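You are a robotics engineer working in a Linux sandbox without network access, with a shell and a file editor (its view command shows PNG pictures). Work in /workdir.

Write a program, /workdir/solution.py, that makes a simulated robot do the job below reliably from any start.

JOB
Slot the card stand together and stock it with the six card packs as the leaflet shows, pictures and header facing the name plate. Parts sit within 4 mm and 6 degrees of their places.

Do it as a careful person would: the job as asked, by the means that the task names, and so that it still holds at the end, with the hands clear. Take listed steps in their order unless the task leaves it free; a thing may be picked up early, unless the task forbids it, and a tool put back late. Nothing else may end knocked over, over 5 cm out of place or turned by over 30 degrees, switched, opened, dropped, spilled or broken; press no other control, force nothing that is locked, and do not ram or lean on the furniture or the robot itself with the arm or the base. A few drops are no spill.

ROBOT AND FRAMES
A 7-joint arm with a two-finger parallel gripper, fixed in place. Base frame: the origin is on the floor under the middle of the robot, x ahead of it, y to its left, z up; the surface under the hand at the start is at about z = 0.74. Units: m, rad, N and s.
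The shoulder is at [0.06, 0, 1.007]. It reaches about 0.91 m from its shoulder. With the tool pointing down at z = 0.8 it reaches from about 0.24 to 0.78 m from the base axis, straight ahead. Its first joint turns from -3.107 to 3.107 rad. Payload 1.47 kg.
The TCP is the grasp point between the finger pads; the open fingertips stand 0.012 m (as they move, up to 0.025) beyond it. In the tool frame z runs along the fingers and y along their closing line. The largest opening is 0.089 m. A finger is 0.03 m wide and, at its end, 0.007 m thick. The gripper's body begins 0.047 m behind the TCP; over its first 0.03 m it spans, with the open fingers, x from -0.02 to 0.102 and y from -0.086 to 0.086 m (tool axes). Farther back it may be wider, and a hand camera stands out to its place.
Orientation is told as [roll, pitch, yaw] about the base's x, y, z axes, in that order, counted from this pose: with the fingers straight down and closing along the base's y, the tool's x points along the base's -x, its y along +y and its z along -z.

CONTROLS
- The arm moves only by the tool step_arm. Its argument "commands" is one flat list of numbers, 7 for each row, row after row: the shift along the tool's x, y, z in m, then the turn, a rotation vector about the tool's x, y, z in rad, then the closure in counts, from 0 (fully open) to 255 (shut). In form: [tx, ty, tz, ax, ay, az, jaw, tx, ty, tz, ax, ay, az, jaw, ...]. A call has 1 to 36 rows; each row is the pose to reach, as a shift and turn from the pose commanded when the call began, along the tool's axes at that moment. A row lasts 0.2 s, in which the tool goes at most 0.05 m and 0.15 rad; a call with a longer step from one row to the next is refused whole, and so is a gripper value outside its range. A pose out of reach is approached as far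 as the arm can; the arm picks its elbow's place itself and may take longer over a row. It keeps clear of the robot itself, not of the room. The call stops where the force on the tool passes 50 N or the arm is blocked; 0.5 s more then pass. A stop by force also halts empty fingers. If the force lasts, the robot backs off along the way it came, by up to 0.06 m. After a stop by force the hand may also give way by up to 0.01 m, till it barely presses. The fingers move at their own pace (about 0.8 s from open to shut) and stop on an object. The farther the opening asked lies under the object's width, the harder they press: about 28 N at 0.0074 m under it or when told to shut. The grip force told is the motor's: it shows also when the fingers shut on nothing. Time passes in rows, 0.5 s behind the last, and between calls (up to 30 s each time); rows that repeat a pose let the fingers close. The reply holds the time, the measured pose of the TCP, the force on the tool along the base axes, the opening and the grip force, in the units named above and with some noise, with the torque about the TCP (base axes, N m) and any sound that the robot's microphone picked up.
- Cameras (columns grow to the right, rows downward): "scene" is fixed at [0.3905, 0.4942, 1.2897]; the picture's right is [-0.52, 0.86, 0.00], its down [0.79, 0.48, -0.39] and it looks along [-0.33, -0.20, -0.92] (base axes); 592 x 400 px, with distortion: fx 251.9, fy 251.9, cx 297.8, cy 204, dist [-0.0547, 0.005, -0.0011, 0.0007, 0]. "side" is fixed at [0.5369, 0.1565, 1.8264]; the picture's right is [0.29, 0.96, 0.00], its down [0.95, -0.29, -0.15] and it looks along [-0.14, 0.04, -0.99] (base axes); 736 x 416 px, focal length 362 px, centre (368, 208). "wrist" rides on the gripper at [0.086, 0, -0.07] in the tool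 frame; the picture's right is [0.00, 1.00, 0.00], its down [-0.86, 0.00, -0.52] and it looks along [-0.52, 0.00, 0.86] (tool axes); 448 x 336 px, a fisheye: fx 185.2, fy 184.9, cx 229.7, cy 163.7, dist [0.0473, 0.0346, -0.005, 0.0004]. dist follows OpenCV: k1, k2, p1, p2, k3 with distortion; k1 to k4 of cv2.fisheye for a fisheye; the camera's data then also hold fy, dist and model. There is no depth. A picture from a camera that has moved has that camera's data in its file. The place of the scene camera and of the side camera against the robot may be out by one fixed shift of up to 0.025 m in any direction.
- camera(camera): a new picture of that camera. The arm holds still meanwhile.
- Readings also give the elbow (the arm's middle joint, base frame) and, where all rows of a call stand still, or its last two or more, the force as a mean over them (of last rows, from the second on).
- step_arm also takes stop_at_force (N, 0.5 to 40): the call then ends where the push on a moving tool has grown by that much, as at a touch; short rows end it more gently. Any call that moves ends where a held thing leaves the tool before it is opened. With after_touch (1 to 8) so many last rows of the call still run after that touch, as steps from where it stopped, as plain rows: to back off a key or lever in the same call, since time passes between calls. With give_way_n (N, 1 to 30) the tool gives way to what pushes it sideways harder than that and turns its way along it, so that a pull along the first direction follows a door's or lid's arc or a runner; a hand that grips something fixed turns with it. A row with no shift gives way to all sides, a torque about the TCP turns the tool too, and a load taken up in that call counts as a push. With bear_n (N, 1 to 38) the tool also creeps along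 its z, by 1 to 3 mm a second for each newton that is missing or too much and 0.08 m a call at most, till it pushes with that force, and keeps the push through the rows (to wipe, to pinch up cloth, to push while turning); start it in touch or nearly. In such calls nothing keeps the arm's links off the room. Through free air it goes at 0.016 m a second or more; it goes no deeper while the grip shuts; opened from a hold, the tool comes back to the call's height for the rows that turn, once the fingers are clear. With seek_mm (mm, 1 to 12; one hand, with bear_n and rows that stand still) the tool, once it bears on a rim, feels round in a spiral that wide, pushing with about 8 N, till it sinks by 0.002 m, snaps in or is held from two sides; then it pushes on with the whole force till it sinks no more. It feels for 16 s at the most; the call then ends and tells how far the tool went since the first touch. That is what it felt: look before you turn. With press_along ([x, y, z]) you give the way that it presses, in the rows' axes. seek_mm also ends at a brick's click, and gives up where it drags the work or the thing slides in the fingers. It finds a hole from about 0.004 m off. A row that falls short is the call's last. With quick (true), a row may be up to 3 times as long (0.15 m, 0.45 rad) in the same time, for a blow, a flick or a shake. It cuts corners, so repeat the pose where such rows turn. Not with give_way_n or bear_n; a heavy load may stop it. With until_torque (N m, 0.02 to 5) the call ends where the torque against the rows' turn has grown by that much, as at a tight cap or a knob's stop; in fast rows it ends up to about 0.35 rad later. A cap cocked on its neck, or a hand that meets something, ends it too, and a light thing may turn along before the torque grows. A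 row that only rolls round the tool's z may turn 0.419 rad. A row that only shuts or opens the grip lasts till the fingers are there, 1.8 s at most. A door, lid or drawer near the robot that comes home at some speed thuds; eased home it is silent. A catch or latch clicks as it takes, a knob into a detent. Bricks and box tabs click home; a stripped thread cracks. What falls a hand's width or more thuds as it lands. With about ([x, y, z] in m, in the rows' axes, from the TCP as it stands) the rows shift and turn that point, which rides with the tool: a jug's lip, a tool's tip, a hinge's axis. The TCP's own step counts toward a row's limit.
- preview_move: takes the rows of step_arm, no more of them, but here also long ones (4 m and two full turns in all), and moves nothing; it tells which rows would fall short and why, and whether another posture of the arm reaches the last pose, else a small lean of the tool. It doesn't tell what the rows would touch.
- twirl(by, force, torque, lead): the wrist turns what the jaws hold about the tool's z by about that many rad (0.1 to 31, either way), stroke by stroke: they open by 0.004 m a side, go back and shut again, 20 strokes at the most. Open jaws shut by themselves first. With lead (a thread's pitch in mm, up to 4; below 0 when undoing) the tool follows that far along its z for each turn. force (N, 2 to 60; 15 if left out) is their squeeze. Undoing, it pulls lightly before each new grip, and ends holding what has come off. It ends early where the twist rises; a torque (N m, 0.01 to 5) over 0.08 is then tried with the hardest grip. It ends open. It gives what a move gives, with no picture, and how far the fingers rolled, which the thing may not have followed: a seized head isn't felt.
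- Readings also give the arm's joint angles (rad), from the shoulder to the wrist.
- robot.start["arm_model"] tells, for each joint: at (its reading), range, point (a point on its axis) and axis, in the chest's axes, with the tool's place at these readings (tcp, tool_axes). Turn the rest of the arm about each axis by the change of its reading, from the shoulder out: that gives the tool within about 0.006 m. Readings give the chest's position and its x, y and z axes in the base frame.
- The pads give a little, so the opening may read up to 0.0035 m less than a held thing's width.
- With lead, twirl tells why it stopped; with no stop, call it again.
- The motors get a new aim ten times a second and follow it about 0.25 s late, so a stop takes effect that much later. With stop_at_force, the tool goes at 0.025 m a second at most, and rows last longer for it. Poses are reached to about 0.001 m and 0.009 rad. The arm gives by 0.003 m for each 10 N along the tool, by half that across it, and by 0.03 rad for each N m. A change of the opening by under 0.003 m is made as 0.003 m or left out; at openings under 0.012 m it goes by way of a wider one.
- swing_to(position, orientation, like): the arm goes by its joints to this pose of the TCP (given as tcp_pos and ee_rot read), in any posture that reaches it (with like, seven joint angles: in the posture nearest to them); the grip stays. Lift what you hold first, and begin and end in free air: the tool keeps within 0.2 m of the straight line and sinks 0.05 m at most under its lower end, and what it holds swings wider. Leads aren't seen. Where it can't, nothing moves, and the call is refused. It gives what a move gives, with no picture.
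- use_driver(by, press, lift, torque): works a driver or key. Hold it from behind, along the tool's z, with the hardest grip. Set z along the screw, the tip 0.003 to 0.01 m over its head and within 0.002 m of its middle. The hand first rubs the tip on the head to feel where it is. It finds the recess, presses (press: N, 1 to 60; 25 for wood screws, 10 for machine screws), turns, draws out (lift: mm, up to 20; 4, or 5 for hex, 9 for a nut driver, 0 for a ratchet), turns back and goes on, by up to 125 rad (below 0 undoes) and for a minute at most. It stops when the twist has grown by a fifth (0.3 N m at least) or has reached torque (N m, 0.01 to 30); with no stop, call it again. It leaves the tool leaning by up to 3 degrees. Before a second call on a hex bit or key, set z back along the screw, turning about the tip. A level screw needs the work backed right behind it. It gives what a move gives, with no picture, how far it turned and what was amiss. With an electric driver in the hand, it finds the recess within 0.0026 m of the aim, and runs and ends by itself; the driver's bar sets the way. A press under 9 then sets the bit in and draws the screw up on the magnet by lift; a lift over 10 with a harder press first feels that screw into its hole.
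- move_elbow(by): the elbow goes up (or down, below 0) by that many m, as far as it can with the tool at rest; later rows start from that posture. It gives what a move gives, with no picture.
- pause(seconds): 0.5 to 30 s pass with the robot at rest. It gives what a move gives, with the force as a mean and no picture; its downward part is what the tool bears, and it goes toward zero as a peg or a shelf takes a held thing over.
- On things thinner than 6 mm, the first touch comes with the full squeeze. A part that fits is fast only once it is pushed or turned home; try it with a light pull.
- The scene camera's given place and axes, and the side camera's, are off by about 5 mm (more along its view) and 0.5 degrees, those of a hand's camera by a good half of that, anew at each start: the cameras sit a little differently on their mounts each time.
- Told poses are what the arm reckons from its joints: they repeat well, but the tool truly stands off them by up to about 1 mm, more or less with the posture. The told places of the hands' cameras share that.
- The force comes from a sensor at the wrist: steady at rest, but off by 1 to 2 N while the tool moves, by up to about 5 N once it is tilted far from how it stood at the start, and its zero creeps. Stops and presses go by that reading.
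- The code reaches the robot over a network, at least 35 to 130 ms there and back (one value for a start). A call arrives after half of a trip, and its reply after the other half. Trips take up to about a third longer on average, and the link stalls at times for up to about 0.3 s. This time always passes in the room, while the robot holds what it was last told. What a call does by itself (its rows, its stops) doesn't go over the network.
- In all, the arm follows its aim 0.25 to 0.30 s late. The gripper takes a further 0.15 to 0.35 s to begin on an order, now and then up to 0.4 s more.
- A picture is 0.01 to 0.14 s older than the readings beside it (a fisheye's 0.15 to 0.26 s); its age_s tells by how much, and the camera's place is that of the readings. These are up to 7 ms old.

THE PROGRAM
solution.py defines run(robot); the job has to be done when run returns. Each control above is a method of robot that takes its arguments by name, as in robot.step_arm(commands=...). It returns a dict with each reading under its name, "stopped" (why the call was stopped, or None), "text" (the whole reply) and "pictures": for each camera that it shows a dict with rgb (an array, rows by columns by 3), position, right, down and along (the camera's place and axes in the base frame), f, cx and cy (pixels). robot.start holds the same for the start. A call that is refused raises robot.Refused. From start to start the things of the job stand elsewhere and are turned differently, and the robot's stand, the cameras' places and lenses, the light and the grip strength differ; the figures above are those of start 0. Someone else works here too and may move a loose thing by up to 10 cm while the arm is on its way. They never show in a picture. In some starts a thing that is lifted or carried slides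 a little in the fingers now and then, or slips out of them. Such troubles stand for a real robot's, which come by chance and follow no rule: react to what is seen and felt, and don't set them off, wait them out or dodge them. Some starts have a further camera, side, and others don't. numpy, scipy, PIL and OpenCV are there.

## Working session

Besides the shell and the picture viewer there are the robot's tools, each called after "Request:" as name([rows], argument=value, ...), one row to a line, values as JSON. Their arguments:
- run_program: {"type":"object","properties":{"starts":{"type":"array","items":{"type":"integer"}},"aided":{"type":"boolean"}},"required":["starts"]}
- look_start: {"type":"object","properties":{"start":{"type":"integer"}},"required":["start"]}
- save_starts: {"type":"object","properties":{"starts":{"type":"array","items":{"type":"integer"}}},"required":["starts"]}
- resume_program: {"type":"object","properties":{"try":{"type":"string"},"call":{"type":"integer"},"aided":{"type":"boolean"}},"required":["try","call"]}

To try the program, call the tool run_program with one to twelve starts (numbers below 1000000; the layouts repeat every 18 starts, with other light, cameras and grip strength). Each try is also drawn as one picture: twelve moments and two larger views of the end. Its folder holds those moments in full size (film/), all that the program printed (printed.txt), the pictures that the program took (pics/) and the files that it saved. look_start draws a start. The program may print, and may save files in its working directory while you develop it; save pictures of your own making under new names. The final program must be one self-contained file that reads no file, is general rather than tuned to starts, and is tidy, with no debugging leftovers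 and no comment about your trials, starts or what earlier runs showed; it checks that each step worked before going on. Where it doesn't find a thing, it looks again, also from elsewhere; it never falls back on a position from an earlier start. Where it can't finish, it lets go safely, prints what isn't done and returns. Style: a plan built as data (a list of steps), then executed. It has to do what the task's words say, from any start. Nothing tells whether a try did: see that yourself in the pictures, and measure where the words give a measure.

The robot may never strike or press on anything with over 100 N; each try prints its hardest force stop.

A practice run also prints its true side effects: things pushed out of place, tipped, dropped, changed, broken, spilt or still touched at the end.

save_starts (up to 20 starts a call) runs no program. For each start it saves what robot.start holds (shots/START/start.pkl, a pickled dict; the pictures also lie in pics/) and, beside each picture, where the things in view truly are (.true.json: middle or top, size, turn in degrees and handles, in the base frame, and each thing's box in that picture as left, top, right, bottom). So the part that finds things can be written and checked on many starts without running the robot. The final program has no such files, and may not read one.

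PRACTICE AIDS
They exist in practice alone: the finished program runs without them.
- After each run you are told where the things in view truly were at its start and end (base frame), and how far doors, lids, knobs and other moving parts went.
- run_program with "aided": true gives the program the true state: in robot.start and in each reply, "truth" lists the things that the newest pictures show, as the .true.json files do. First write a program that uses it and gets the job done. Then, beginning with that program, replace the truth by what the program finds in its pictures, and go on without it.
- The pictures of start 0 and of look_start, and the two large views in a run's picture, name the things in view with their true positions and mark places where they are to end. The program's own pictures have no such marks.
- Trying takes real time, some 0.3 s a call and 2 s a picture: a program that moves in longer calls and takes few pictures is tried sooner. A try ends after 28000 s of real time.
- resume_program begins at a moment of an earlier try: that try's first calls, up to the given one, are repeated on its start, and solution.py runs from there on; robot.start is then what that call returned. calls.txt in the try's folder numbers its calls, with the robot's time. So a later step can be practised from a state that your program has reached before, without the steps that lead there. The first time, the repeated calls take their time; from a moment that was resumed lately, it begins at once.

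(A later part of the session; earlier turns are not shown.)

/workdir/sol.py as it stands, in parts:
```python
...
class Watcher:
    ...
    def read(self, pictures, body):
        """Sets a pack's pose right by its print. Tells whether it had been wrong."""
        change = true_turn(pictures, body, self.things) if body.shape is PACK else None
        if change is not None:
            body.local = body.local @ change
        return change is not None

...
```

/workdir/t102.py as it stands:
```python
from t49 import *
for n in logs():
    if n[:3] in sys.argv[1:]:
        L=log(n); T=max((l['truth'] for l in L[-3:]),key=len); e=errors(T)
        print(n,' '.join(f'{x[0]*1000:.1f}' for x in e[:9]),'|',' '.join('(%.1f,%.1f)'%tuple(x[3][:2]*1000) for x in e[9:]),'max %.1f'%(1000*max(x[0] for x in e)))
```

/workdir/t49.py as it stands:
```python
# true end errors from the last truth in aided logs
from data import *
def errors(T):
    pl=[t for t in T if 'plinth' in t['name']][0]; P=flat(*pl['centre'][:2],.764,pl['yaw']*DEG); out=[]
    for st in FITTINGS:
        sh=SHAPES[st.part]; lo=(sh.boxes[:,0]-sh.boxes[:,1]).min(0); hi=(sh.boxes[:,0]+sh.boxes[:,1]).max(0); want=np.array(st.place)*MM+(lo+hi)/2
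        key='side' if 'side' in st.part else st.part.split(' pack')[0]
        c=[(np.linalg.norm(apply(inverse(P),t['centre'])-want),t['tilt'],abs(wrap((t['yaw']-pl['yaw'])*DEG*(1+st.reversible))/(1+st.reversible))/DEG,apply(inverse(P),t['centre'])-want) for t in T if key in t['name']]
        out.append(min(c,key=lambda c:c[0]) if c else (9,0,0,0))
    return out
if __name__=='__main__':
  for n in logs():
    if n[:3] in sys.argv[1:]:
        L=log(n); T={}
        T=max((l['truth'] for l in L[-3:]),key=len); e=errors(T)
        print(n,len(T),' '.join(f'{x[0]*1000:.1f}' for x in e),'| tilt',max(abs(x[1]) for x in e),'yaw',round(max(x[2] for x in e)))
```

Request:
run_program(starts=[300,301,302,303,304,305,306,307,308,309,310,311], aided=true)

```text
start 300: the program ran to its end; ended at 712 s after 361 calls; force stops 0; side effects: none; picture: runs/079_start300/film.png
truly, at the start (base frame, m): stand plinth middle [0.371, 0.22, 0.755], turned 84.0 degrees; stepped side middle [0.231, 0.446, 0.824], turned -135.0 degrees; stepped side middle [0.275, 0.489, 0.824], turned -135.0 degrees; low rail middle [0.134, 0.349, 0.771], turned -45.0 degrees; tall rail middle [0.166, 0.381, 0.788], turned -45.0 degrees; tall rail middle [0.198, 0.413, 0.788], turned -45.0 degrees; header panel middle [0.312, 0.526, 0.814], turned -45.0 degrees; divided shelf middle [0.628, 0.136, 0.772], turned -45.0 degrees; strawberry card pack middle [0.49, 0.083, 0.784], turned -42.0 degrees; strawberry card pack middle [0.534, -0.075, 0.784], turned -149.0 degrees; divided shelf middle [0.717, 0.053, 0.772], turned 47.0 degrees; sunflower card pack middle [0.769, 0.197, 0.784], turned -129.0 degrees; sunflower card pack middle [0.606, 0.06, 0.784], turned -64.0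 degrees; divided shelf middle [0.495, 0.355, 0.772], turned -45.0 degrees; rose card pack middle [0.636, 0.215, 0.784], turned 142.0 degrees; rose card pack middle [0.699, 0.137, 0.784], turned -28.0 degrees
truly, at the end (base frame, m): stand plinth middle [0.372, 0.22, 0.755], turned 84.0 degrees; stepped side middle [0.363, 0.14, 0.825], turned 84.0 degrees; stepped side middle [0.379, 0.301, 0.825], turned 84.0 degrees; low rail middle [0.423, 0.215, 0.786], turned -96.0 degrees; tall rail middle [0.388, 0.218, 0.803], turned -96.0 degrees; tall rail middle [0.354, 0.222, 0.837], turned -96.0 degrees; header panel middle [0.319, 0.225, 0.897], turned 84.0 degrees; divided shelf middle [0.336, 0.224, 0.864], turned 84.0 degrees; strawberry card pack middle [0.411, 0.26, 0.813], turned 84.0 degrees; strawberry card pack middle [0.402, 0.174, 0.813], turned 84.0 degrees; divided shelf middle [0.37, 0.221, 0.83], turned -96.0 degrees; sunflower card pack middle [0.376, 0.263, 0.847], turned 84.0 degrees; sunflower card pack middle [0.367, 0.177, 0.847], turned 84.0 degrees; divided shelf middle [0.405, 0.217, 0.796], turned -96.0 degrees; rose card pack middle [0.332, 0.182, 0.881], turned 85.0 degrees; rose card pack middle [0.341, 0.267, 0.881], turned 84.0 degrees
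The stand is built and stocked.
review right side redo []; review low rail redo []; review tall rail redo []; review tall rail redo []; review shelf redo [] | worst 2.0

start 301: the program ran to its end; ended at 690 s after 349 calls; force stops 0; side effects: none; picture: runs/079_start301/film.png
truly, at the start (base frame, m): stand plinth middle [0.464, 0.346, 0.755], turned 153.0 degrees; stepped side middle [0.301, 0.538, 0.824], turned -132.0 degrees; stepped side middle [0.342, 0.584, 0.824], turned -132.0 degrees; low rail middle [0.209, 0.437, 0.771], turned -42.0 degrees; tall rail middle [0.239, 0.47, 0.788], turned -42.0 degrees; tall rail middle [0.269, 0.504, 0.788], turned -42.0 degrees; header panel middle [0.377, 0.622, 0.814], turned -42.0 degrees; divided shelf middle [0.714, 0.25, 0.772], turned -42.0 degrees; strawberry card pack middle [0.625, 0.194, 0.784], turned -128.0 degrees; strawberry card pack middle [0.554, 0.066, 0.784], turned -50.0 degrees; divided shelf middle [0.758, 0.298, 0.772], turned -42.0 degrees; sunflower card pack middle [0.856, 0.28, 0.784], turned -32.0 degrees; sunflower card pack middle [0.535, 0.142, 0.784], turned -46.0 degrees; divided shelf middle [0.595, 0.446, 0.772], turned 118.0 degrees; rose card pack middle [0.718, 0.168, 0.784], turned -76.0 degrees; rose card pack middle [0.678, 0.014, 0.784], turned -143.0 degrees
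truly, at the end (base frame, m): stand plinth middle [0.464, 0.346, 0.755], turned 153.0 degrees; stepped side middle [0.536, 0.309, 0.825], turned 153.0 degrees; stepped side middle [0.391, 0.382, 0.825], turned 153.0 degrees; low rail middle [0.487, 0.392, 0.786], turned -27.0 degrees; tall rail middle [0.471, 0.361, 0.803], turned -27.0 degrees; tall rail middle [0.456, 0.33, 0.837], turned -27.0 degrees; header panel middle [0.44, 0.298, 0.897], turned 153.0 degrees; divided shelf middle [0.463, 0.345, 0.83], turned 153.0 degrees; strawberry card pack middle [0.441, 0.396, 0.813], turned 153.0 degrees; strawberry card pack middle [0.518, 0.357, 0.813], turned 153.0 degrees; divided shelf middle [0.448, 0.314, 0.864], turned 153.0 degrees; sunflower card pack middle [0.501, 0.326, 0.847], turned 153.0 degrees; sunflower card pack middle [0.424, 0.365, 0.847], turned 153.0 degrees; divided shelf middle [0.479, 0.376, 0.796], turned 153.0 degrees; rose card pack middle [0.409, 0.334, 0.881], turned 153.0 degrees; rose card pack middle [0.485, 0.295, 0.881], turned 153.0 degrees
The stand is built and stocked.
move sunflower pack aside w76 lean 55>55; review right side redo []; review tall rail redo [] | worst 2.1

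start 302: the program ran to its end; ended at 840 s after 396 calls; force stops 0; side effects: none; picture: runs/079_start302/film.png
truly, at the start (base frame, m): stand plinth middle [0.544, 0.152, 0.755], turned -32.0 degrees; stepped side middle [0.392, 0.38, 0.824], turned -134.0 degrees; stepped side middle [0.435, 0.425, 0.824], turned -134.0 degrees; low rail middle [0.297, 0.282, 0.771], turned -44.0 degrees; tall rail middle [0.328, 0.314, 0.788], turned -44.0 degrees; tall rail middle [0.36, 0.347, 0.788], turned -44.0 degrees; header panel middle [0.47, 0.462, 0.814], turned -44.0 degrees; divided shelf middle [0.796, 0.08, 0.772], turned -44.0 degrees; strawberry card pack middle [0.66, 0.024, 0.784], turned -41.0 degrees; strawberry card pack middle [0.698, -0.102, 0.784], turned -48.0 degrees; divided shelf middle [0.916, 0.113, 0.772], turned -32.0 degrees; sunflower card pack middle [0.657, -0.115, 0.784], turned 137.0 degrees; sunflower card pack middle [0.615, -0.023, 0.784], turned -48.0 degrees; divided shelf middle [0.658, 0.296, 0.772], turned -44.0 degrees; rose card pack middle [0.726, 0.057, 0.784], turned 97.0 degrees; rose card pack middle [0.781, -0.048, 0.784], turned -51.0 degrees
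truly, at the end (base frame, m): stand plinth middle [0.544, 0.152, 0.755], turned -32.0 degrees; stepped side middle [0.476, 0.195, 0.825], turned -32.0 degrees; stepped side middle [0.613, 0.109, 0.825], turned -32.0 degrees; low rail middle [0.517, 0.108, 0.786], turned -32.0 degrees; tall rail middle [0.535, 0.138, 0.803], turned 148.0 degrees; tall rail middle [0.554, 0.167, 0.837], turned 148.0 degrees; header panel middle [0.572, 0.196, 0.897], turned -32.0 degrees; divided shelf middle [0.545, 0.153, 0.83], turned -32.0 degrees; strawberry card pack middle [0.49, 0.145, 0.813], turned -32.0 degrees; strawberry card pack middle [0.562, 0.098, 0.813], turned -32.0 degrees; divided shelf middle [0.563, 0.181, 0.864], turned -32.0 degrees; sunflower card pack middle [0.58, 0.13, 0.847], turned -32.0 degrees; sunflower card pack middle [0.508, 0.174, 0.847], turned -32.0 degrees; divided shelf middle [0.525, 0.124, 0.796], turned -32.0 degrees; rose card pack middle [0.526, 0.204, 0.881], turned -33.0 degrees; rose card pack middle [0.599, 0.159, 0.881], turned -32.0 degrees
The stand is built and stocked.
move shelf aside w29 lean 62>62; review right side redo []; t451 #55 TROUBLE the part slipped out of the fingers shelf z0.943; lose shelf; move shelf aside w4 lean 42>15; t726 #89 TROUBLE the part slipped out of the fingers sunflower pack z0.903; lose sunflower pack; t804 #102 TROUBLE the part slipped out of the fingers strawberry pack z0.868; lose strawberry pack | worst 1.6

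start 303: the program ran to its end; ended at 786 s after 413 calls; force stops 0; side effects: none; picture: runs/079_start303/film.png
truly, at the start (base frame, m): stand plinth middle [0.442, 0.134, 0.755], turned 45.0 degrees; stepped side middle [0.299, 0.389, 0.824], turned -135.0 degrees; stepped side middle [0.342, 0.433, 0.824], turned -135.0 degrees; low rail middle [0.203, 0.292, 0.771], turned -45.0 degrees; tall rail middle [0.235, 0.324, 0.788], turned -45.0 degrees; tall rail middle [0.266, 0.356, 0.788], turned -45.0 degrees; header panel middle [0.379, 0.47, 0.814], turned -45.0 degrees; divided shelf middle [0.7, 0.084, 0.772], turned -45.0 degrees; strawberry card pack middle [0.563, 0.029, 0.784], turned -42.0 degrees; strawberry card pack middle [0.561, -0.082, 0.784], turned -157.0 degrees; divided shelf middle [0.834, 0.154, 0.772], turned 4.0 degrees; sunflower card pack middle [0.661, -0.077, 0.784], turned 155.0 degrees; sunflower card pack middle [0.517, -0.017, 0.784], turned -49.0 degrees; divided shelf middle [0.564, 0.302, 0.772], turned -45.0 degrees; rose card pack middle [0.621, 0.05, 0.784], turned -82.0 degrees; rose card pack middle [0.626, -0.15, 0.784], turned 103.0 degrees
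truly, at the end (base frame, m): stand plinth middle [0.442, 0.134, 0.755], turned 45.0 degrees; stepped side middle [0.385, 0.077, 0.825], turned 45.0 degrees; stepped side middle [0.499, 0.192, 0.825], turned 45.0 degrees; low rail middle [0.479, 0.097, 0.786], turned 45.0 degrees; tall rail middle [0.454, 0.122, 0.803], turned -135.0 degrees; tall rail middle [0.43, 0.146, 0.837], turned -135.0 degrees; header panel middle [0.405, 0.171, 0.897], turned 45.0 degrees; divided shelf middle [0.418, 0.159, 0.864], turned 45.0 degrees; strawberry card pack middle [0.438, 0.078, 0.813], turned 46.0 degrees; strawberry card pack middle [0.498, 0.14, 0.813], turned 45.0 degrees; divided shelf middle [0.467, 0.11, 0.796], turned 45.0 degrees; sunflower card pack middle [0.474, 0.164, 0.847], turned 45.0 degrees; sunflower card pack middle [0.412, 0.104, 0.847], turned 45.0 degrees; divided shelf middle [0.442, 0.134, 0.83], turned -135.0 degrees; rose card pack middle [0.449, 0.189, 0.881], turned 45.0 degrees; rose card pack middle [0.387, 0.128, 0.881], turned 45.0 degrees
The stand is built and stocked.
review left side redo []; review right side redo []; review low rail redo []; review tall rail redo []; move shelf aside w29 lean 25>25; centred strawberry pack | worst 1.5

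start 304: the program ran to its end; ended at 986 s after 405 calls; force stops 0; side effects: none; picture: runs/079_start304/film.png
truly, at the start (base frame, m): stand plinth middle [0.524, -0.015, 0.755], turned -90.0 degrees; stepped side middle [0.543, 0.235, 0.824], turned 180.0 degrees; stepped side middle [0.605, 0.234, 0.824], turned 180.0 degrees; low rail middle [0.406, 0.236, 0.771], turned -90.0 degrees; tall rail middle [0.451, 0.235, 0.788], turned -90.0 degrees; tall rail middle [0.496, 0.235, 0.788], turned -90.0 degrees; header panel middle [0.656, 0.234, 0.814], turned -90.0 degrees; divided shelf middle [0.614, -0.297, 0.772], turned 89.0 degrees; strawberry card pack middle [0.471, -0.237, 0.784], turned 95.0 degrees; strawberry card pack middle [0.42, -0.453, 0.75], turned -10.0 degrees; divided shelf middle [0.667, -0.266, 0.772], turned -90.0 degrees; sunflower card pack middle [0.541, -0.292, 0.784], turned -159.0 degrees; sunflower card pack middle [0.38, -0.296, 0.784], turned 103.0 degrees; divided shelf middle [0.664, -0.016, 0.772], turned -90.0 degrees; rose card pack middle [0.425, -0.257, 0.784], turned 95.0 degrees; rose card pack middle [0.551, -0.456, 0.75], turned -172.0 degrees
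truly, at the end (base frame, m): stand plinth middle [0.525, -0.015, 0.755], turned -90.0 degrees; stepped side middle [0.526, 0.066, 0.825], turned -90.0 degrees; stepped side middle [0.525, -0.096, 0.825], turned -90.0 degrees; low rail middle [0.473, -0.015, 0.786], turned -90.0 degrees; tall rail middle [0.508, -0.015, 0.803], turned 90.0 degrees; tall rail middle [0.543, -0.015, 0.837], turned 90.0 degrees; header panel middle [0.578, -0.016, 0.897], turned -90.0 degrees; divided shelf middle [0.526, -0.015, 0.83], turned -90.0 degrees; strawberry card pack middle [0.489, 0.028, 0.813], turned -90.0 degrees; strawberry card pack middle [0.49, -0.058, 0.813], turned -91.0 degrees; divided shelf middle [0.561, -0.014, 0.864], turned -90.0 degrees; sunflower card pack middle [0.525, -0.058, 0.847], turned -90.0 degrees; sunflower card pack middle [0.525, 0.029, 0.847], turned -90.0 degrees; divided shelf middle [0.491, -0.015, 0.796], turned 90.0 degrees; rose card pack middle [0.56, 0.028, 0.881], turned -90.0 degrees; rose card pack middle [0.56, -0.059, 0.881], turned -90.0 degrees
The stand is built and stocked.
move rose pack aside w76 lean 15>15; move rose pack aside w76 lean 35>55; move strawberry pack aside w76 lean 30>60; read turned strawberry pack; move strawberry pack aside w20 lean 0>0; move strawberry pack aside w20 lean 55>35 | worst 2.1

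start 305: the program ran to its end; ended at 700 s after 356 calls; force stops 0; side effects: none; picture: runs/079_start305/film.png
truly, at the start (base frame, m): stand plinth middle [0.554, 0.123, 0.755], turned 143.0 degrees; stepped side middle [0.393, 0.348, 0.824], turned -133.0 degrees; stepped side middle [0.436, 0.393, 0.824], turned -133.0 degrees; low rail middle [0.3, 0.249, 0.771], turned -43.0 degrees; tall rail middle [0.331, 0.282, 0.788], turned -43.0 degrees; tall rail middle [0.361, 0.315, 0.788], turned -43.0 degrees; header panel middle [0.471, 0.431, 0.814], turned -43.0 degrees; divided shelf middle [0.801, 0.051, 0.772], turned -43.0 degrees; strawberry card pack middle [0.684, -0.015, 0.784], turned -128.0 degrees; strawberry card pack middle [0.79, -0.157, 0.784], turned -145.0 degrees; divided shelf middle [0.926, 0.04, 0.772], turned 116.0 degrees; sunflower card pack middle [0.766, -0.02, 0.784], turned -12.0 degrees; sunflower card pack middle [0.62, -0.053, 0.784], turned -47.0 degrees; divided shelf middle [0.634, 0.251, 0.772], turned 133.0 degrees; rose card pack middle [0.762, -0.117, 0.784], turned -137.0 degrees; rose card pack middle [0.68, -0.111, 0.784], turned 30.0 degrees
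truly, at the end (base frame, m): stand plinth middle [0.554, 0.123, 0.755], turned 143.0 degrees; stepped side middle [0.619, 0.074, 0.825], turned 143.0 degrees; stepped side middle [0.49, 0.172, 0.825], turned 143.0 degrees; low rail middle [0.586, 0.164, 0.786], turned -37.0 degrees; tall rail middle [0.564, 0.136, 0.803], turned 143.0 degrees; tall rail middle [0.543, 0.108, 0.837], turned -37.0 degrees; header panel middle [0.522, 0.081, 0.897], turned 143.0 degrees; divided shelf middle [0.553, 0.122, 0.83], turned 143.0 degrees; strawberry card pack middle [0.541, 0.177, 0.813], turned 143.0 degrees; strawberry card pack middle [0.609, 0.125, 0.813], turned 143.0 degrees; divided shelf middle [0.533, 0.094, 0.864], turned -37.0 degrees; sunflower card pack middle [0.52, 0.15, 0.847], turned 143.0 degrees; sunflower card pack middle [0.588, 0.097, 0.847], turned 143.0 degrees; divided shelf middle [0.575, 0.15, 0.796], turned 143.0 degrees; rose card pack middle [0.499, 0.121, 0.881], turned 143.0 degrees; rose card pack middle [0.567, 0.069, 0.881], turned 143.0 degrees
The stand is built and stocked.
move shelf aside w4 lean 45>45; review low rail redo []; review tall rail redo []; review shelf redo []; centred strawberry pack; centred strawberry pack | worst 1.4

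start 306: the program ran to its end; ended at 919 s after 435 calls; force stops 0; side effects: none; picture: runs/079_start306/film.png
truly, at the start (base frame, m): stand plinth middle [0.458, 0.323, 0.755], turned 149.0 degrees; stepped side middle [0.274, 0.508, 0.824], turned -135.0 degrees; stepped side middle [0.318, 0.552, 0.824], turned -135.0 degrees; low rail middle [0.178, 0.411, 0.771], turned -45.0 degrees; tall rail middle [0.21, 0.443, 0.788], turned -45.0 degrees; tall rail middle [0.241, 0.475, 0.788], turned -45.0 degrees; header panel middle [0.354, 0.589, 0.814], turned -45.0 degrees; divided shelf middle [0.675, 0.202, 0.772], turned -45.0 degrees; strawberry card pack middle [0.537, 0.148, 0.784], turned -42.0 degrees; strawberry card pack middle [0.574, 0.021, 0.784], turned -49.0 degrees; divided shelf middle [0.807, 0.273, 0.772], turned 7.0 degrees; sunflower card pack middle [0.665, 0.114, 0.784], turned -42.0 degrees; sunflower card pack middle [0.653, 0.047, 0.784], turned -71.0 degrees; divided shelf middle [0.539, 0.42, 0.772], turned -45.0 degrees; rose card pack middle [0.583, 0.195, 0.784], turned -42.0 degrees; rose card pack middle [0.581, -0.047, 0.784], turned -58.0 degrees
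truly, at the end (base frame, m): stand plinth middle [0.458, 0.323, 0.755], turned 149.0 degrees; stepped side middle [0.528, 0.281, 0.825], turned 149.0 degrees; stepped side middle [0.389, 0.364, 0.825], turned 149.0 degrees; low rail middle [0.485, 0.368, 0.786], turned -31.0 degrees; tall rail middle [0.449, 0.307, 0.837], turned -31.0 degrees; tall rail middle [0.467, 0.337, 0.803], turned -31.0 degrees; header panel middle [0.431, 0.278, 0.897], turned 149.0 degrees; divided shelf middle [0.44, 0.292, 0.864], turned 149.0 degrees; strawberry card pack middle [0.513, 0.33, 0.813], turned 149.0 degrees; strawberry card pack middle [0.44, 0.375, 0.813], turned 149.0 degrees; divided shelf middle [0.476, 0.353, 0.796], turned 149.0 degrees; sunflower card pack middle [0.495, 0.301, 0.847], turned 149.0 degrees; sunflower card pack middle [0.422, 0.345, 0.847], turned 149.0 degrees; divided shelf middle [0.458, 0.322, 0.83], turned -31.0 degrees; rose card pack middle [0.403, 0.315, 0.881], turned 149.0 degrees; rose card pack middle [0.477, 0.27, 0.881], turned 149.0 degrees
The stand is built and stocked.
review left side redo []; swung low rail 0.6 0.1 -6.0 0.0 -1.8 -0.1; review low rail redo []; t212 #31 TROUBLE the part slipped out of the fingers tall rail z0.944; lose tall rail; review tall rail redo []; move shelf aside w29 lean 25>25; move rose pack aside w20 lean 0>0; t613 #82 TROUBLE the part slipped out of the fingers rose pack z0.981; lose rose pack; lose strawberry pack; t678 #92 TROUBLE the strawberry pack is not where it was None z0.868; t839 #115 TROUBLE the part slipped out of the fingers strawberry pack z1.007; lose strawberry pack | worst 1.6

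start 307: the program ran to its end; ended at 705 s after 340 calls; force stops 0; side effects: none; picture: runs/079_start307/film.png
truly, at the start (base frame, m): stand plinth middle [0.249, 0.343, 0.755], turned -141.0 degrees; stepped side middle [0.088, 0.597, 0.824], turned -131.0 degrees; stepped side middle [0.129, 0.644, 0.824], turned -131.0 degrees; low rail middle [-0.002, 0.494, 0.771], turned -41.0 degrees; tall rail middle [0.027, 0.528, 0.788], turned -41.0 degrees; tall rail middle [0.057, 0.562, 0.788], turned -41.0 degrees; header panel middle [0.162, 0.682, 0.814], turned -41.0 degrees; divided shelf middle [0.514, 0.302, 0.772], turned -38.0 degrees; strawberry card pack middle [0.371, 0.253, 0.784], turned -38.0 degrees; strawberry card pack middle [0.448, 0.076, 0.784], turned 82.0 degrees; divided shelf middle [0.588, 0.32, 0.772], turned -46.0 degrees; sunflower card pack middle [0.474, 0.241, 0.784], turned -125.0 degrees; sunflower card pack middle [0.34, 0.178, 0.784], turned -13.0 degrees; divided shelf middle [0.349, 0.566, 0.772], turned -40.0 degrees; rose card pack middle [0.536, 0.172, 0.784], turned 120.0 degrees; rose card pack middle [0.612, 0.392, 0.784], turned 148.0 degrees
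truly, at the end (base frame, m): stand plinth middle [0.249, 0.343, 0.755], turned -141.0 degrees; stepped side middle [0.313, 0.394, 0.825], turned -141.0 degrees; stepped side middle [0.187, 0.292, 0.825], turned -141.0 degrees; low rail middle [0.217, 0.383, 0.786], turned 39.0 degrees; tall rail middle [0.239, 0.356, 0.803], turned 39.0 degrees; tall rail middle [0.261, 0.329, 0.837], turned 39.0 degrees; header panel middle [0.283, 0.302, 0.897], turned -141.0 degrees; divided shelf middle [0.272, 0.315, 0.864], turned 39.0 degrees; strawberry card pack middle [0.194, 0.344, 0.813], turned -141.0 degrees; strawberry card pack middle [0.262, 0.398, 0.813], turned -141.0 degrees; divided shelf middle [0.251, 0.343, 0.83], turned 39.0 degrees; sunflower card pack middle [0.216, 0.316, 0.847], turned -141.0 degrees; sunflower card pack middle [0.283, 0.37, 0.847], turned -141.0 degrees; divided shelf middle [0.228, 0.37, 0.796], turned -141.0 degrees; rose card pack middle [0.306, 0.343, 0.881], turned -141.0 degrees; rose card pack middle [0.239, 0.288, 0.881], turned -141.0 degrees
The stand is built and stocked.
review right side redo []; review tall rail redo []; review tall rail redo [] | worst 1.8

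start 308: the program ran to its end; ended at 1221 s after 508 calls; force stops 0; side effects: none; picture: runs/079_start308/film.png
truly, at the start (base frame, m): stand plinth middle [0.53, 0.276, 0.755], turned -45.0 degrees; stepped side middle [0.365, 0.464, 0.824], turned -135.0 degrees; stepped side middle [0.409, 0.508, 0.824], turned -135.0 degrees; low rail middle [0.269, 0.368, 0.771], turned -45.0 degrees; tall rail middle [0.301, 0.4, 0.788], turned -45.0 degrees; tall rail middle [0.332, 0.431, 0.788], turned -45.0 degrees; header panel middle [0.445, 0.544, 0.814], turned -45.0 degrees; divided shelf middle [0.764, 0.156, 0.772], turned -45.0 degrees; strawberry card pack middle [0.758, -0.031, 0.784], turned 110.0 degrees; strawberry card pack middle [0.731, -0.146, 0.75], turned -157.0 degrees; divided shelf middle [0.802, 0.035, 0.772], turned 145.0 degrees; sunflower card pack middle [0.887, 0.194, 0.784], turned -26.0 degrees; sunflower card pack middle [0.632, -0.038, 0.784], turned -79.0 degrees; divided shelf middle [0.629, 0.375, 0.772], turned -45.0 degrees; rose card pack middle [0.672, 0.148, 0.784], turned -42.0 degrees; rose card pack middle [0.692, 0.035, 0.784], turned 120.0 degrees
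truly, at the end (base frame, m): stand plinth middle [0.53, 0.276, 0.755], turned -45.0 degrees; stepped side middle [0.474, 0.333, 0.825], turned -45.0 degrees; stepped side middle [0.588, 0.219, 0.825], turned -45.0 degrees; low rail middle [0.494, 0.239, 0.786], turned -45.0 degrees; tall rail middle [0.519, 0.264, 0.803], turned 135.0 degrees; tall rail middle [0.543, 0.289, 0.837], turned 135.0 degrees; header panel middle [0.568, 0.314, 0.897], turned -45.0 degrees; divided shelf middle [0.531, 0.277, 0.83], turned -45.0 degrees; strawberry card pack middle [0.537, 0.221, 0.813], turned -45.0 degrees; strawberry card pack middle [0.476, 0.282, 0.813], turned -45.0 degrees; divided shelf middle [0.556, 0.301, 0.864], turned 135.0 degrees; sunflower card pack middle [0.562, 0.246, 0.847], turned -45.0 degrees; sunflower card pack middle [0.501, 0.307, 0.847], turned -45.0 degrees; divided shelf middle [0.507, 0.252, 0.796], turned 135.0 degrees; rose card pack middle [0.525, 0.331, 0.881], turned -45.0 degrees; rose card pack middle [0.587, 0.271, 0.881], turned -45.0 degrees
The stand is built and stocked.
move sunflower pack aside w20 lean 45>45; review tall rail redo []; review header redo []; t450 #58 TROUBLE the part slipped out of the fingers shelf z1.064; lose shelf; move shelf aside w29 lean 8>35; move rose pack aside w20 lean 0>0; lose sunflower pack; t626 #77 TROUBLE the sunflower pack is not where it was None z0.862; move rose pack aside w20 lean 0>0; t761 #92 TROUBLE the part slipped out of the fingers sunflower pack z1.015; lose sunflower pack; move sunflower pack aside w76 lean 0>0; move sunflower pack aside w76 lean 35>55; centred sunflower pack; read turned sunflower pack; move sunflower pack aside w20 lean 25>65; move strawberry pack aside w76 lean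 0>0 | worst 1.6

start 309: the program ran to its end; ended at 734 s after 354 calls; force stops 0; side effects: none; picture: runs/079_start309/film.png
truly, at the start (base frame, m): stand plinth middle [0.46, 0.205, 0.755], turned -45.0 degrees; stepped side middle [0.295, 0.393, 0.824], turned -135.0 degrees; stepped side middle [0.338, 0.437, 0.824], turned -135.0 degrees; low rail middle [0.198, 0.297, 0.771], turned -45.0 degrees; tall rail middle [0.23, 0.329, 0.788], turned -45.0 degrees; tall rail middle [0.262, 0.361, 0.788], turned -45.0 degrees; header panel middle [0.375, 0.474, 0.814], turned -45.0 degrees; divided shelf middle [0.693, 0.085, 0.772], turned -45.0 degrees; strawberry card pack middle [0.555, 0.032, 0.784], turned -42.0 degrees; strawberry card pack middle [0.631, 0.012, 0.784], turned -53.0 degrees; divided shelf middle [0.803, 0.147, 0.772], turned -142.0 degrees; sunflower card pack middle [0.783, -0.002, 0.784], turned 73.0 degrees; sunflower card pack middle [0.681, -0.029, 0.784], turned -131.0 degrees; divided shelf middle [0.62, 0.226, 0.772], turned 136.0 degrees; rose card pack middle [0.485, -0.048, 0.784], turned -49.0 degrees; rose card pack middle [0.718, -0.082, 0.784], turned -145.0 degrees
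truly, at the end (base frame, m): stand plinth middle [0.46, 0.205, 0.755], turned -45.0 degrees; stepped side middle [0.403, 0.263, 0.825], turned -45.0 degrees; stepped side middle [0.517, 0.148, 0.825], turned -45.0 degrees; low rail middle [0.423, 0.168, 0.786], turned 135.0 degrees; tall rail middle [0.448, 0.193, 0.803], turned -45.0 degrees; tall rail middle [0.473, 0.218, 0.837], turned 135.0 degrees; header panel middle [0.497, 0.242, 0.897], turned -45.0 degrees; divided shelf middle [0.485, 0.23, 0.864], turned -45.0 degrees; strawberry card pack middle [0.404, 0.211, 0.813], turned -45.0 degrees; strawberry card pack middle [0.466, 0.151, 0.813], turned -45.0 degrees; divided shelf middle [0.436, 0.181, 0.796], turned -45.0 degrees; sunflower card pack middle [0.49, 0.174, 0.847], turned -45.0 degrees; sunflower card pack middle [0.429, 0.236, 0.847], turned -45.0 degrees; divided shelf middle [0.461, 0.206, 0.83], turned -45.0 degrees; rose card pack middle [0.454, 0.261, 0.881], turned -45.0 degrees; rose card pack middle [0.515, 0.199, 0.881], turned -45.0 degrees
The stand is built and stocked.
review right side redo []; review tall rail redo []; review tall rail redo []; review header redo []; move shelf aside w29 lean 15>15 | worst 2.0

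start 310: the program ran to its end; ended at 811 s after 397 calls; force stops 0; side effects: none; picture: runs/079_start310/film.png
truly, at the start (base frame, m): stand plinth middle [0.495, 0.265, 0.755], turned 56.0 degrees; stepped side middle [0.368, 0.431, 0.824], turned -135.0 degrees; stepped side middle [0.412, 0.475, 0.824], turned -135.0 degrees; low rail middle [0.272, 0.335, 0.771], turned -45.0 degrees; tall rail middle [0.304, 0.366, 0.788], turned -45.0 degrees; tall rail middle [0.336, 0.398, 0.788], turned -45.0 degrees; header panel middle [0.448, 0.512, 0.814], turned -45.0 degrees; divided shelf middle [0.768, 0.124, 0.772], turned -45.0 degrees; strawberry card pack middle [0.63, 0.07, 0.784], turned -42.0 degrees; strawberry card pack middle [0.632, -0.038, 0.784], turned -115.0 degrees; divided shelf middle [0.881, 0.161, 0.772], turned 17.0 degrees; sunflower card pack middle [0.757, 0.035, 0.784], turned -42.0 degrees; sunflower card pack middle [0.757, -0.036, 0.784], turned 126.0 degrees; divided shelf middle [0.679, 0.247, 0.772], turned 44.0 degrees; rose card pack middle [0.676, 0.116, 0.784], turned -42.0 degrees; rose card pack middle [0.722, -0.096, 0.784], turned -129.0 degrees
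truly, at the end (base frame, m): stand plinth middle [0.495, 0.265, 0.755], turned 56.0 degrees; stepped side middle [0.449, 0.199, 0.825], turned 55.0 degrees; stepped side middle [0.54, 0.333, 0.825], turned 55.0 degrees; low rail middle [0.538, 0.236, 0.786], turned -124.0 degrees; tall rail middle [0.509, 0.256, 0.803], turned 56.0 degrees; tall rail middle [0.48, 0.276, 0.837], turned -124.0 degrees; header panel middle [0.451, 0.295, 0.897], turned 56.0 degrees; divided shelf middle [0.523, 0.246, 0.796], turned 55.0 degrees; strawberry card pack middle [0.548, 0.282, 0.813], turned 56.0 degrees; strawberry card pack middle [0.498, 0.21, 0.813], turned 55.0 degrees; divided shelf middle [0.467, 0.286, 0.864], turned -125.0 degrees; sunflower card pack middle [0.47, 0.23, 0.847], turned 55.0 degrees; sunflower card pack middle [0.52, 0.302, 0.847], turned 55.0 degrees; divided shelf middle [0.495, 0.267, 0.83], turned -124.0 degrees; rose card pack middle [0.441, 0.251, 0.881], turned 55.0 degrees; rose card pack middle [0.491, 0.321, 0.881], turned 55.0 degrees
The stand is built and stocked.
move shelf aside w29 lean 35>35; review tall rail redo []; review tall rail redo []; lose shelf; t341 #46 TROUBLE the shelf is not where it was None z0.858; move sunflower pack aside w20 lean 55>35; read turned sunflower pack; move sunflower pack aside w20 lean 35>55 | worst 2.1

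start 311: the program ran to its end; ended at 734 s after 365 calls; force stops 0; side effects: none; picture: runs/079_start311/film.png
truly, at the start (base frame, m): stand plinth middle [0.395, 0.319, 0.755], turned -155.0 degrees; stepped side middle [0.259, 0.5, 0.824], turned -135.0 degrees; stepped side middle [0.303, 0.543, 0.824], turned -135.0 degrees; low rail middle [0.163, 0.403, 0.771], turned -45.0 degrees; tall rail middle [0.194, 0.435, 0.788], turned -45.0 degrees; tall rail middle [0.226, 0.467, 0.788], turned -45.0 degrees; header panel middle [0.339, 0.58, 0.814], turned -45.0 degrees; divided shelf middle [0.63, 0.2, 0.772], turned 147.0 degrees; strawberry card pack middle [0.52, 0.138, 0.784], turned -42.0 degrees; strawberry card pack middle [0.615, -0.035, 0.784], turned 113.0 degrees; divided shelf middle [0.704, 0.237, 0.772], turned -45.0 degrees; sunflower card pack middle [0.789, 0.26, 0.784], turned -92.0 degrees; sunflower card pack middle [0.474, 0.092, 0.784], turned -49.0 degrees; divided shelf middle [0.523, 0.41, 0.772], turned -45.0 degrees; rose card pack middle [0.566, 0.184, 0.784], turned -42.0 degrees; rose card pack middle [0.73, 0.078, 0.784], turned -153.0 degrees
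truly, at the end (base frame, m): stand plinth middle [0.395, 0.319, 0.755], turned -155.0 degrees; stepped side middle [0.469, 0.353, 0.825], turned -155.0 degrees; stepped side middle [0.322, 0.285, 0.825], turned -155.0 degrees; low rail middle [0.373, 0.366, 0.786], turned 25.0 degrees; tall rail middle [0.388, 0.334, 0.803], turned 25.0 degrees; tall rail middle [0.403, 0.302, 0.837], turned 25.0 degrees; header panel middle [0.418, 0.271, 0.897], turned -155.0 degrees; divided shelf middle [0.411, 0.287, 0.864], turned 25.0 degrees; strawberry card pack middle [0.421, 0.368, 0.813], turned -155.0 degrees; strawberry card pack middle [0.341, 0.333, 0.813], turned -156.0 degrees; divided shelf middle [0.396, 0.318, 0.83], turned -155.0 degrees; sunflower card pack middle [0.357, 0.302, 0.847], turned -154.0 degrees; sunflower card pack middle [0.435, 0.337, 0.847], turned -155.0 degrees; divided shelf middle [0.381, 0.35, 0.796], turned 25.0 degrees; rose card pack middle [0.45, 0.306, 0.881], turned -155.0 degrees; rose card pack middle [0.371, 0.27, 0.881], turned -155.0 degrees
The stand is built and stocked.
review left side redo []; swung low rail -0.4 0.5 -9.3 -0.5 -1.6 0.5; review low rail redo []; review tall rail redo []; review header redo []; lose rose pack; t367 #53 TROUBLE the rose pack is not where it was None z0.859 | worst 2.0
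```

```bash
cd /workdir; cat o_dry.txt | cut -c1-150 | tail -19; python3 t102.py 079 | tail -13; grep -v "^adjust\|>>" runs/079_start300/detail.txt | sed -n 12,50p | cut -c1-130
```

```text
{'l': 982, 'r': 982, 'low': 998, 'tall': 1046, 'head': 838, 'shelf': 1766, 'pack': 2704}
0 2 [] ['she w29 25>25 to [-10.  30.]', 'ros w20 0>0 to [183.  -1.]'] 174s
1 0 [] [] 30s
2 3 ['sun w20 45>45 to [ 168. -181.]'] ['ros w20 0>0 to [184. -58.]', 'str w76 0>0 to [ 200. -105.]'] 247s
3 1 [] ['she w29 15>15 to [80. 15.]'] 17s
4 1 ['she w29 35>35 to [ 110. -195.]'] [] 18s
5 1 [] ['sun w76 25>25 to [92. 15.]'] 33s
6 1 [] ['ros w76 15>15 to [127.   1.]'] 33s
7 2 ['she w4 45>45 to [110.  15.]'] ['str w20 25>25 to [ 168. -104.]'] 50s
8 2 [] ['she w29 25>25 to [80.  0.]', 'str w76 3>0 to [230. -60.]'] 77s
9 1 ['she w29 25>25 to [155.  30.]'] [] 29s
10 1 ['she w4 35>35 to [275.  45.]'] [] 23s
11 0 [] [] 6s
12 1 [] ['sun w20 15>15 to [124. -13.]'] 92s
13 1 ['sun w76 45>45 to [-88. -15.]'] [] 56s
14 2 ['she w29 62>62 to [-310.  120.]'] ['ros w20 15>15 to [50. -3.]'] 60s
15 1 [] ['she w29 25>25 to [185.   0.]'] 35s
16 3 [] ['ros w76 15>15 to [305. 105.]', 'ros w76 35>55 to [304.  32.]', 'str w76 30>60 to [198. -14.]'] 101s
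17 1 ['she w4 45>45 to [-310.  135.]'] [] 15s
079_start300 1.1 1.5 1.3 1.4 0.7 1.0 1.3 2.3 2.0 | (0.0,0.8) (1.5,0.7) (-1.3,0.5) (1.2,0.5) (-0.6,0.4) (1.9,0.4) max 2.3
079_start301 0.6 1.0 1.2 1.2 0.5 1.3 1.0 1.5 1.6 | (0.1,0.9) (1.6,0.7) (-0.0,1.0) (2.3,1.2) (-1.1,0.7) (1.2,0.9) max 2.6
079_start302 1.1 0.2 1.0 0.9 0.8 0.6 1.0 1.5 1.8 | (-0.8,-0.4) (0.9,0.1) (-0.2,-0.4) (0.2,0.4) (-0.1,0.4) (1.9,-1.3) max 2.3
079_start303 0.9 0.7 0.3 0.6 0.6 0.3 0.9 0.5 0.9 | (-1.1,-0.4) (1.8,-1.1) (-0.4,0.0) (1.8,-1.4) (-0.4,-1.8) (1.8,-0.4) max 2.3
079_start304 1.1 0.5 0.6 0.6 0.6 1.1 1.5 1.1 1.1 | (-1.0,0.0) (2.0,0.0) (-2.0,0.0) (1.0,0.0) (-1.0,-1.0) (1.0,-0.0) max 2.0
079_start305 0.1 1.1 1.1 1.2 1.2 0.5 1.2 1.5 1.1 | (-0.9,0.3) (0.7,-0.3) (-0.8,0.3) (1.4,-1.1) (-0.7,0.3) (0.9,-0.3) max 1.8
079_start306 0.2 1.3 0.3 1.0 1.0 0.3 1.1 1.1 0.5 | (-1.6,0.6) (1.0,0.2) (-1.0,-0.2) (0.2,-0.3) (-1.5,0.7) (0.2,-0.3) max 1.7
079_start307 0.7 1.3 1.3 1.2 1.1 1.0 1.4 2.1 1.2 | (-2.3,0.9) (0.4,1.4) (-1.4,0.4) (0.6,0.2) (-2.7,0.4) (0.1,-0.4) max 2.8
079_start308 1.7 0.7 1.2 1.5 0.9 1.3 1.4 1.5 2.0 | (-0.4,0.4) (1.8,1.8) (-0.4,1.4) (1.8,1.4) (-0.4,1.1) (1.8,1.1) max 2.6
079_start309 0.7 0.9 0.3 0.6 0.9 0.3 0.6 1.5 1.2 | (-1.8,0.4) (1.1,-0.4) (-1.8,0.0) (1.1,-0.7) (-1.8,-0.4) (0.4,1.1) max 1.9
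079_start310 1.6 0.7 0.7 1.0 1.3 0.8 1.8 2.1 1.3 | (0.2,1.9) (2.2,-0.4) (-1.0,1.2) (2.7,-0.0) (-1.9,1.8) (1.7,0.6) max 2.7
079_start311 0.4 1.0 0.7 1.0 1.3 1.0 1.3 1.5 1.2 | (-2.4,0.0) (0.5,-0.7) (-1.9,0.6) (-0.4,-0.7) (-2.3,1.6) (1.0,-0.5) max 2.8
move left side final w5 lean 0>0
11 t90 take left side 0.89/160 d[0.3 0.2 0.1 -0.3 -0.1 0.0] hand[1.3 -0.3 0.5] 
  feel False -0.1 -0.0 0.0 0.2 0.1 0.0 | -0.2 0.1 0.1
12 t95 take left side 0.88/99 d[-0.1 0.1 0.0 0.0 -0.1 0.0] hand[1.2 -0.2 1.0] 
  feel False 0.4 -0.1 0.1 0.2 0.1 0.0 | -0.2 0.0 -0.4
13 t105 measure_load left side 0.93/99 d[0.0 0.1 0.1 -0.0 0.0 -0.1] hand[-0.5 -0.3 -0.3] 
  feel True 0.1 -0.4 -6.1 -0.2 -0.2 0.0 | -0.6 -0.1 0.3
14 t112 put left side 0.87/157 d[0.4 -0.0 1.1 0.1 -0.1 -0.2] hand[-0.6 -0.2 -0.5] 
move right side final w5 lean 0>0
15 t120 take right side 0.88/154 d[0.2 0.2 0.1 -0.3 0.0 0.3] hand[1.1 0.0 0.2] 
  feel False 0.2 0.0 -0.6 -0.0 -0.3 0.0 | -0.3 0.1 -0.2
16 t125 take right side 0.91/100 d[-0.2 0.2 0.1 -0.1 -0.1 -0.0] hand[1.0 -0.0 0.6] 
  feel False 0.3 -0.1 -0.0 -0.0 -0.3 0.0 | -0.3 0.0 -0.5
17 t135 measure_load right side 0.89/98 d[-0.0 0.1 -0.4 0.0 0.0 -0.0] hand[-0.8 -1.0 -0.1] 
  feel True -0.3 -0.4 -13.7 0.1 -0.1 -0.0 | -0.8 0.0 -0.5
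  feel True 0.3 -0.5 -2.9 0.1 0.1 -0.0 | -0.9 0.1 0.6
18 t143 measure_load right side 0.92/98 d[-0.1 -0.1 0.5 0.0 0.1 -0.1] hand[-0.7 -1.1 -0.3] 
  feel True -0.4 0.0 -14.6 0.1 0.0 -0.1 | -0.7 -0.1 -0.3
  feel True 0.4 -0.2 -2.5 0.0 0.0 -0.2 | -0.5 -0.3 0.5
19 t152 measure_load right side 0.94/99 d[0.0 0.1 0.1 -0.1 -0.0 0.0] hand[-0.8 -1.0 -0.3] 
  feel True -0.7 0.0 -14.7 -0.2 0.1 0.0 | -0.8 -0.4 0.0
  feel True 0.9 -0.6 -2.6 -0.2 0.1 -0.1 | -0.5 -0.1 0.0
20 t160 measure_load right side 0.92/101 d[-0.0 -0.0 0.1 -0.0 0.0 -0.0] hand[-0.9 -1.1 -0.2] 
  feel True 0.4 -0.2 -15.8 0.0 -0.1 -0.0 | -1.9 0.5 0.2
  feel True 0.6 -0.2 -1.5 -0.2 0.1 -0.0 | -0.8 -0.1 0.5
21 t168 measure_load right side 0.93/98 d[0.0 0.1 -0.8 -0.0 -0.0 0.1] hand[-0.7 -1.0 -0.1] 
  feel True -0.1 -0.3 -4.6 -0.0 0.1 0.0 | -1.3 -0.4 0.4
22 t175 put right side 0.95/158 d[-0.2 -0.3 0.9 0.2 -0.1 -0.2] hand[-0.6 -1.3 -0.2] 
** review right side redo []
move low rail final w5 lean 1>0
26 t197 take low rail 0.94/132 d[0.1 -0.4 -0.0 0.3 -0.0 -0.1] hand[-0.1 -0.6 1.0] 
  feel False 0.5 0.0 -0.7 0.0 0.4 0.2 | -0.7 -0.1 -0.2
27 t202 take low rail 0.85/107 d[0.4 0.3 0.0 -0.1 0.1 -0.0] hand[0.5 -0.5 1.8] 
  feel False 0.2 -0.5 -0.1 -0.4 -0.1 0.2 | -0.9 -0.4 -0.6
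28 t214 measure_load low rail 0.71/105 d[-0.0 -0.2 -3.6 0.1 -0.1 0.1] hand[-0.1 -0.3 0.6] 
  feel True 0.4 -0.5 -2.9 -0.3 -0.4 0.1 | -0.8 -0.4 0.5
29 t222 put low rail 0.95/132 d[0.3 -0.2 -0.5 0.1 0.3 -0.1] hand[0.0 0.0 0.9] 
** review low rail redo []
move tall rail final w5 lean 0>0
```

```bash
cd /workdir && cat > t132.py <<'E'
import glob,re,sys
for f in sorted(glob.glob(f'runs/{sys.argv[1]}_*/detail.txt')):
    T=open(f).read(); out=[]
    for blk in re.split(r'\n(?=(?:\*\* )?move )',T)[1:]:
        name=re.match(r'(?:\*\* )?move (.*?) (final|aside)',blk)
        if 'pack' in name[1] or 'shelf' in name[1] or name[2]!='final' or ' put ' not in blk: continue
        pre=blk[:blk.index(' put ')]
        ds=[list(map(float,x.split()))[:3] for x in re.findall(r'measure_load .*? d\[(.*?)\]',pre)]
        fe=re.findall(r'feel (\w+) (\S+) (\S+) (\S+)',pre)[-1]
        rev='review' in blk
        out.append(f"{'*' if rev else ''}{name[1][:2]} n{len(ds)} {sum(d[2] for d in ds):.1f} {fe[3]}")
    print(f[14:17],' | '.join(out))
E
python3 t132.py 079; python3 t132.py 074
```

```text
300 le n1 0.1 -6.1 | *ri n5 -0.5 -4.6 | *lo n1 -3.6 -2.9 | *ta n1 -4.5 -2.1 | *ta n1 -3.5 -1.8 | he n1 -0.9 -6.1
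301 le n1 0.5 -6.3 | *ri n2 0.4 -6.9 | lo n1 1.4 -8.4 | ta n1 1.4 -8.0 | *ta n2 1.4 -8.6 | he n1 0.7 -7.3
302 le n1 0.1 -6.1 | *ri n2 -8.4 -7.3 | lo n1 -2.4 -8.4 | ta n1 1.8 -7.2 | ta n1 -2.6 -3.0 | he n1 -0.3 -5.2
303 *le n7 0.1 -5.7 | *ri n4 0.2 -6.4 | *lo n1 -4.1 -2.1 | ta n1 0.9 -6.3 | *ta n2 -2.0 -16.7 | he n1 0.4 -6.2
304 le n1 0.4 -7.0 | ri n1 0.4 -6.8 | lo n1 -2.7 -4.0 | ta n1 0.8 -6.8 | ta n1 2.4 -8.8 | he n1 -0.7 -5.8
305 le n1 -0.2 -6.1 | ri n1 0.3 -6.9 | *lo n1 4.1 -9.6 | *ta n1 3.9 -9.5 | ta n1 -2.9 -4.7 | he n1 2.2 -9.1
306 *le n1 -2.3 -9.7 | ri n1 -0.3 -6.1 | *lo n1 0.8 -2.6 | ta n1 -2.6 -3.9 | *ta n1 -3.9 -15.0 | he n1 0.3 -6.8
307 le n1 0.4 -6.3 | *ri n2 0.4 -6.4 | lo n1 2.1 -8.3 | *ta n1 3.9 -10.3 | *ta n1 -3.3 -3.6 | he n1 1.5 -7.5
308 le n1 0.3 -7.3 | ri n1 0.0 -6.8 | lo n1 -3.5 -2.5 | ta n1 -2.4 -3.1 | *ta n1 -5.7 -1.4 | *he n2 -1.9 -5.8
309 le n1 0.6 -7.1 | *ri n1 -6.1 -10.4 | lo n1 -2.0 -3.4 | *ta n1 -4.2 -6.2 | *ta n1 -4.7 -3.6 | *he n1 -3.6 -2.3
310 le n1 -0.5 -6.6 | ri n1 -0.1 -5.8 | lo n1 -3.6 -2.6 | *ta n1 -4.4 -2.6 | *ta n1 -4.2 -1.6 | he n1 -1.2 -5.6
311 *le n1 -3.2 -12.0 | ri n1 0.7 -6.5 | *lo n1 -3.6 -0.7 | *ta n1 -3.8 -3.0 | ta n1 -2.1 -7.6 | *he n1 -1.1 -10.7
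248 le n1 -0.1 -6.5 | ri n1 -0.7 -5.5 | lo n1 -1.1 -4.1 | ta n1 0.5 -8.6 | ta n1 -2.8 -3.9 | he n1 0.2 -11.5
249 le n1 0.5 -6.7 | ri n1 -0.6 -6.5 | lo n1 -1.0 -9.1 | ta n1 0.4 -6.7 | ta n1 -2.7 -8.2 | he n1 -0.8 -6.1
250 le n1 0.4 -6.9 | ri n1 0.5 -7.3 | lo n1 -3.7 -2.2 | ta n1 1.3 -7.5 | ta n1 1.0 -7.8 | he n1 -0.9 -6.5
251 *le n5 -1.0 -5.1 | *ri n3 -1.6 -12.0 | lo n1 -2.6 -3.9 | ta n1 -1.5 -5.3 | ta n1 -2.0 -3.5 | he n1 2.7 -10.0
252 le n1 -0.1 -6.5 | *ri n7 0.2 -4.9 | lo n1 0.8 -6.8 | *ta n2 1.3 -8.6 | ta n1 2.4 -8.5 | he n1 -0.2 -7.5
253 le n1 0.1 -6.4 | ri n1 0.2 -6.5 | lo n1 3.9 -10.7 | ta n1 -4.8 -2.2 | ta n1 -3.5 -2.9 | he n1 -1.9 -5.5
254 *le n2 0.8 -6.9 | ri n1 -0.3 -6.5 | lo n1 -2.0 -5.4 | ta n1 -3.9 -1.9 | ta n1 -3.8 -3.0 | he n1 0.1 -6.4
255 *le n2 0.3 -6.7 | ri n1 0.2 -6.3 | lo n1 -3.9 -3.2 | ta n1 2.3 -8.6 | ta n1 1.1 -8.2 | he n1 -1.5 -6.0
256 le n1 -0.2 -6.8 | ri n1 0.5 -7.8 | lo n1 4.6 -10.8 | ta n1 2.8 -9.0 | ta n1 0.2 -6.6 | he n1 0.6 -6.8
257 le n1 0.4 -6.7 | ri n1 0.3 -7.0 | lo n1 -3.1 -4.5 | ta n1 0.5 -7.0 | ta n1 -0.1 -6.8 | he n1 1.9 -8.9
258 le n1 0.6 -6.7 | ri n1 -1.3 -4.8 | lo n1 0.9 -8.0 | ta n1 2.7 -9.6 | ta n1 -3.8 -2.8 | he n1 0.9 -8.5
259 le n1 0.6 -7.2 | ri n1 0.1 -6.3 | lo n1 -3.1 -6.8 | ta n1 1.4 -7.6 | ta n1 2.7 -9.0 | he n1 -2.5 -4.1
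```

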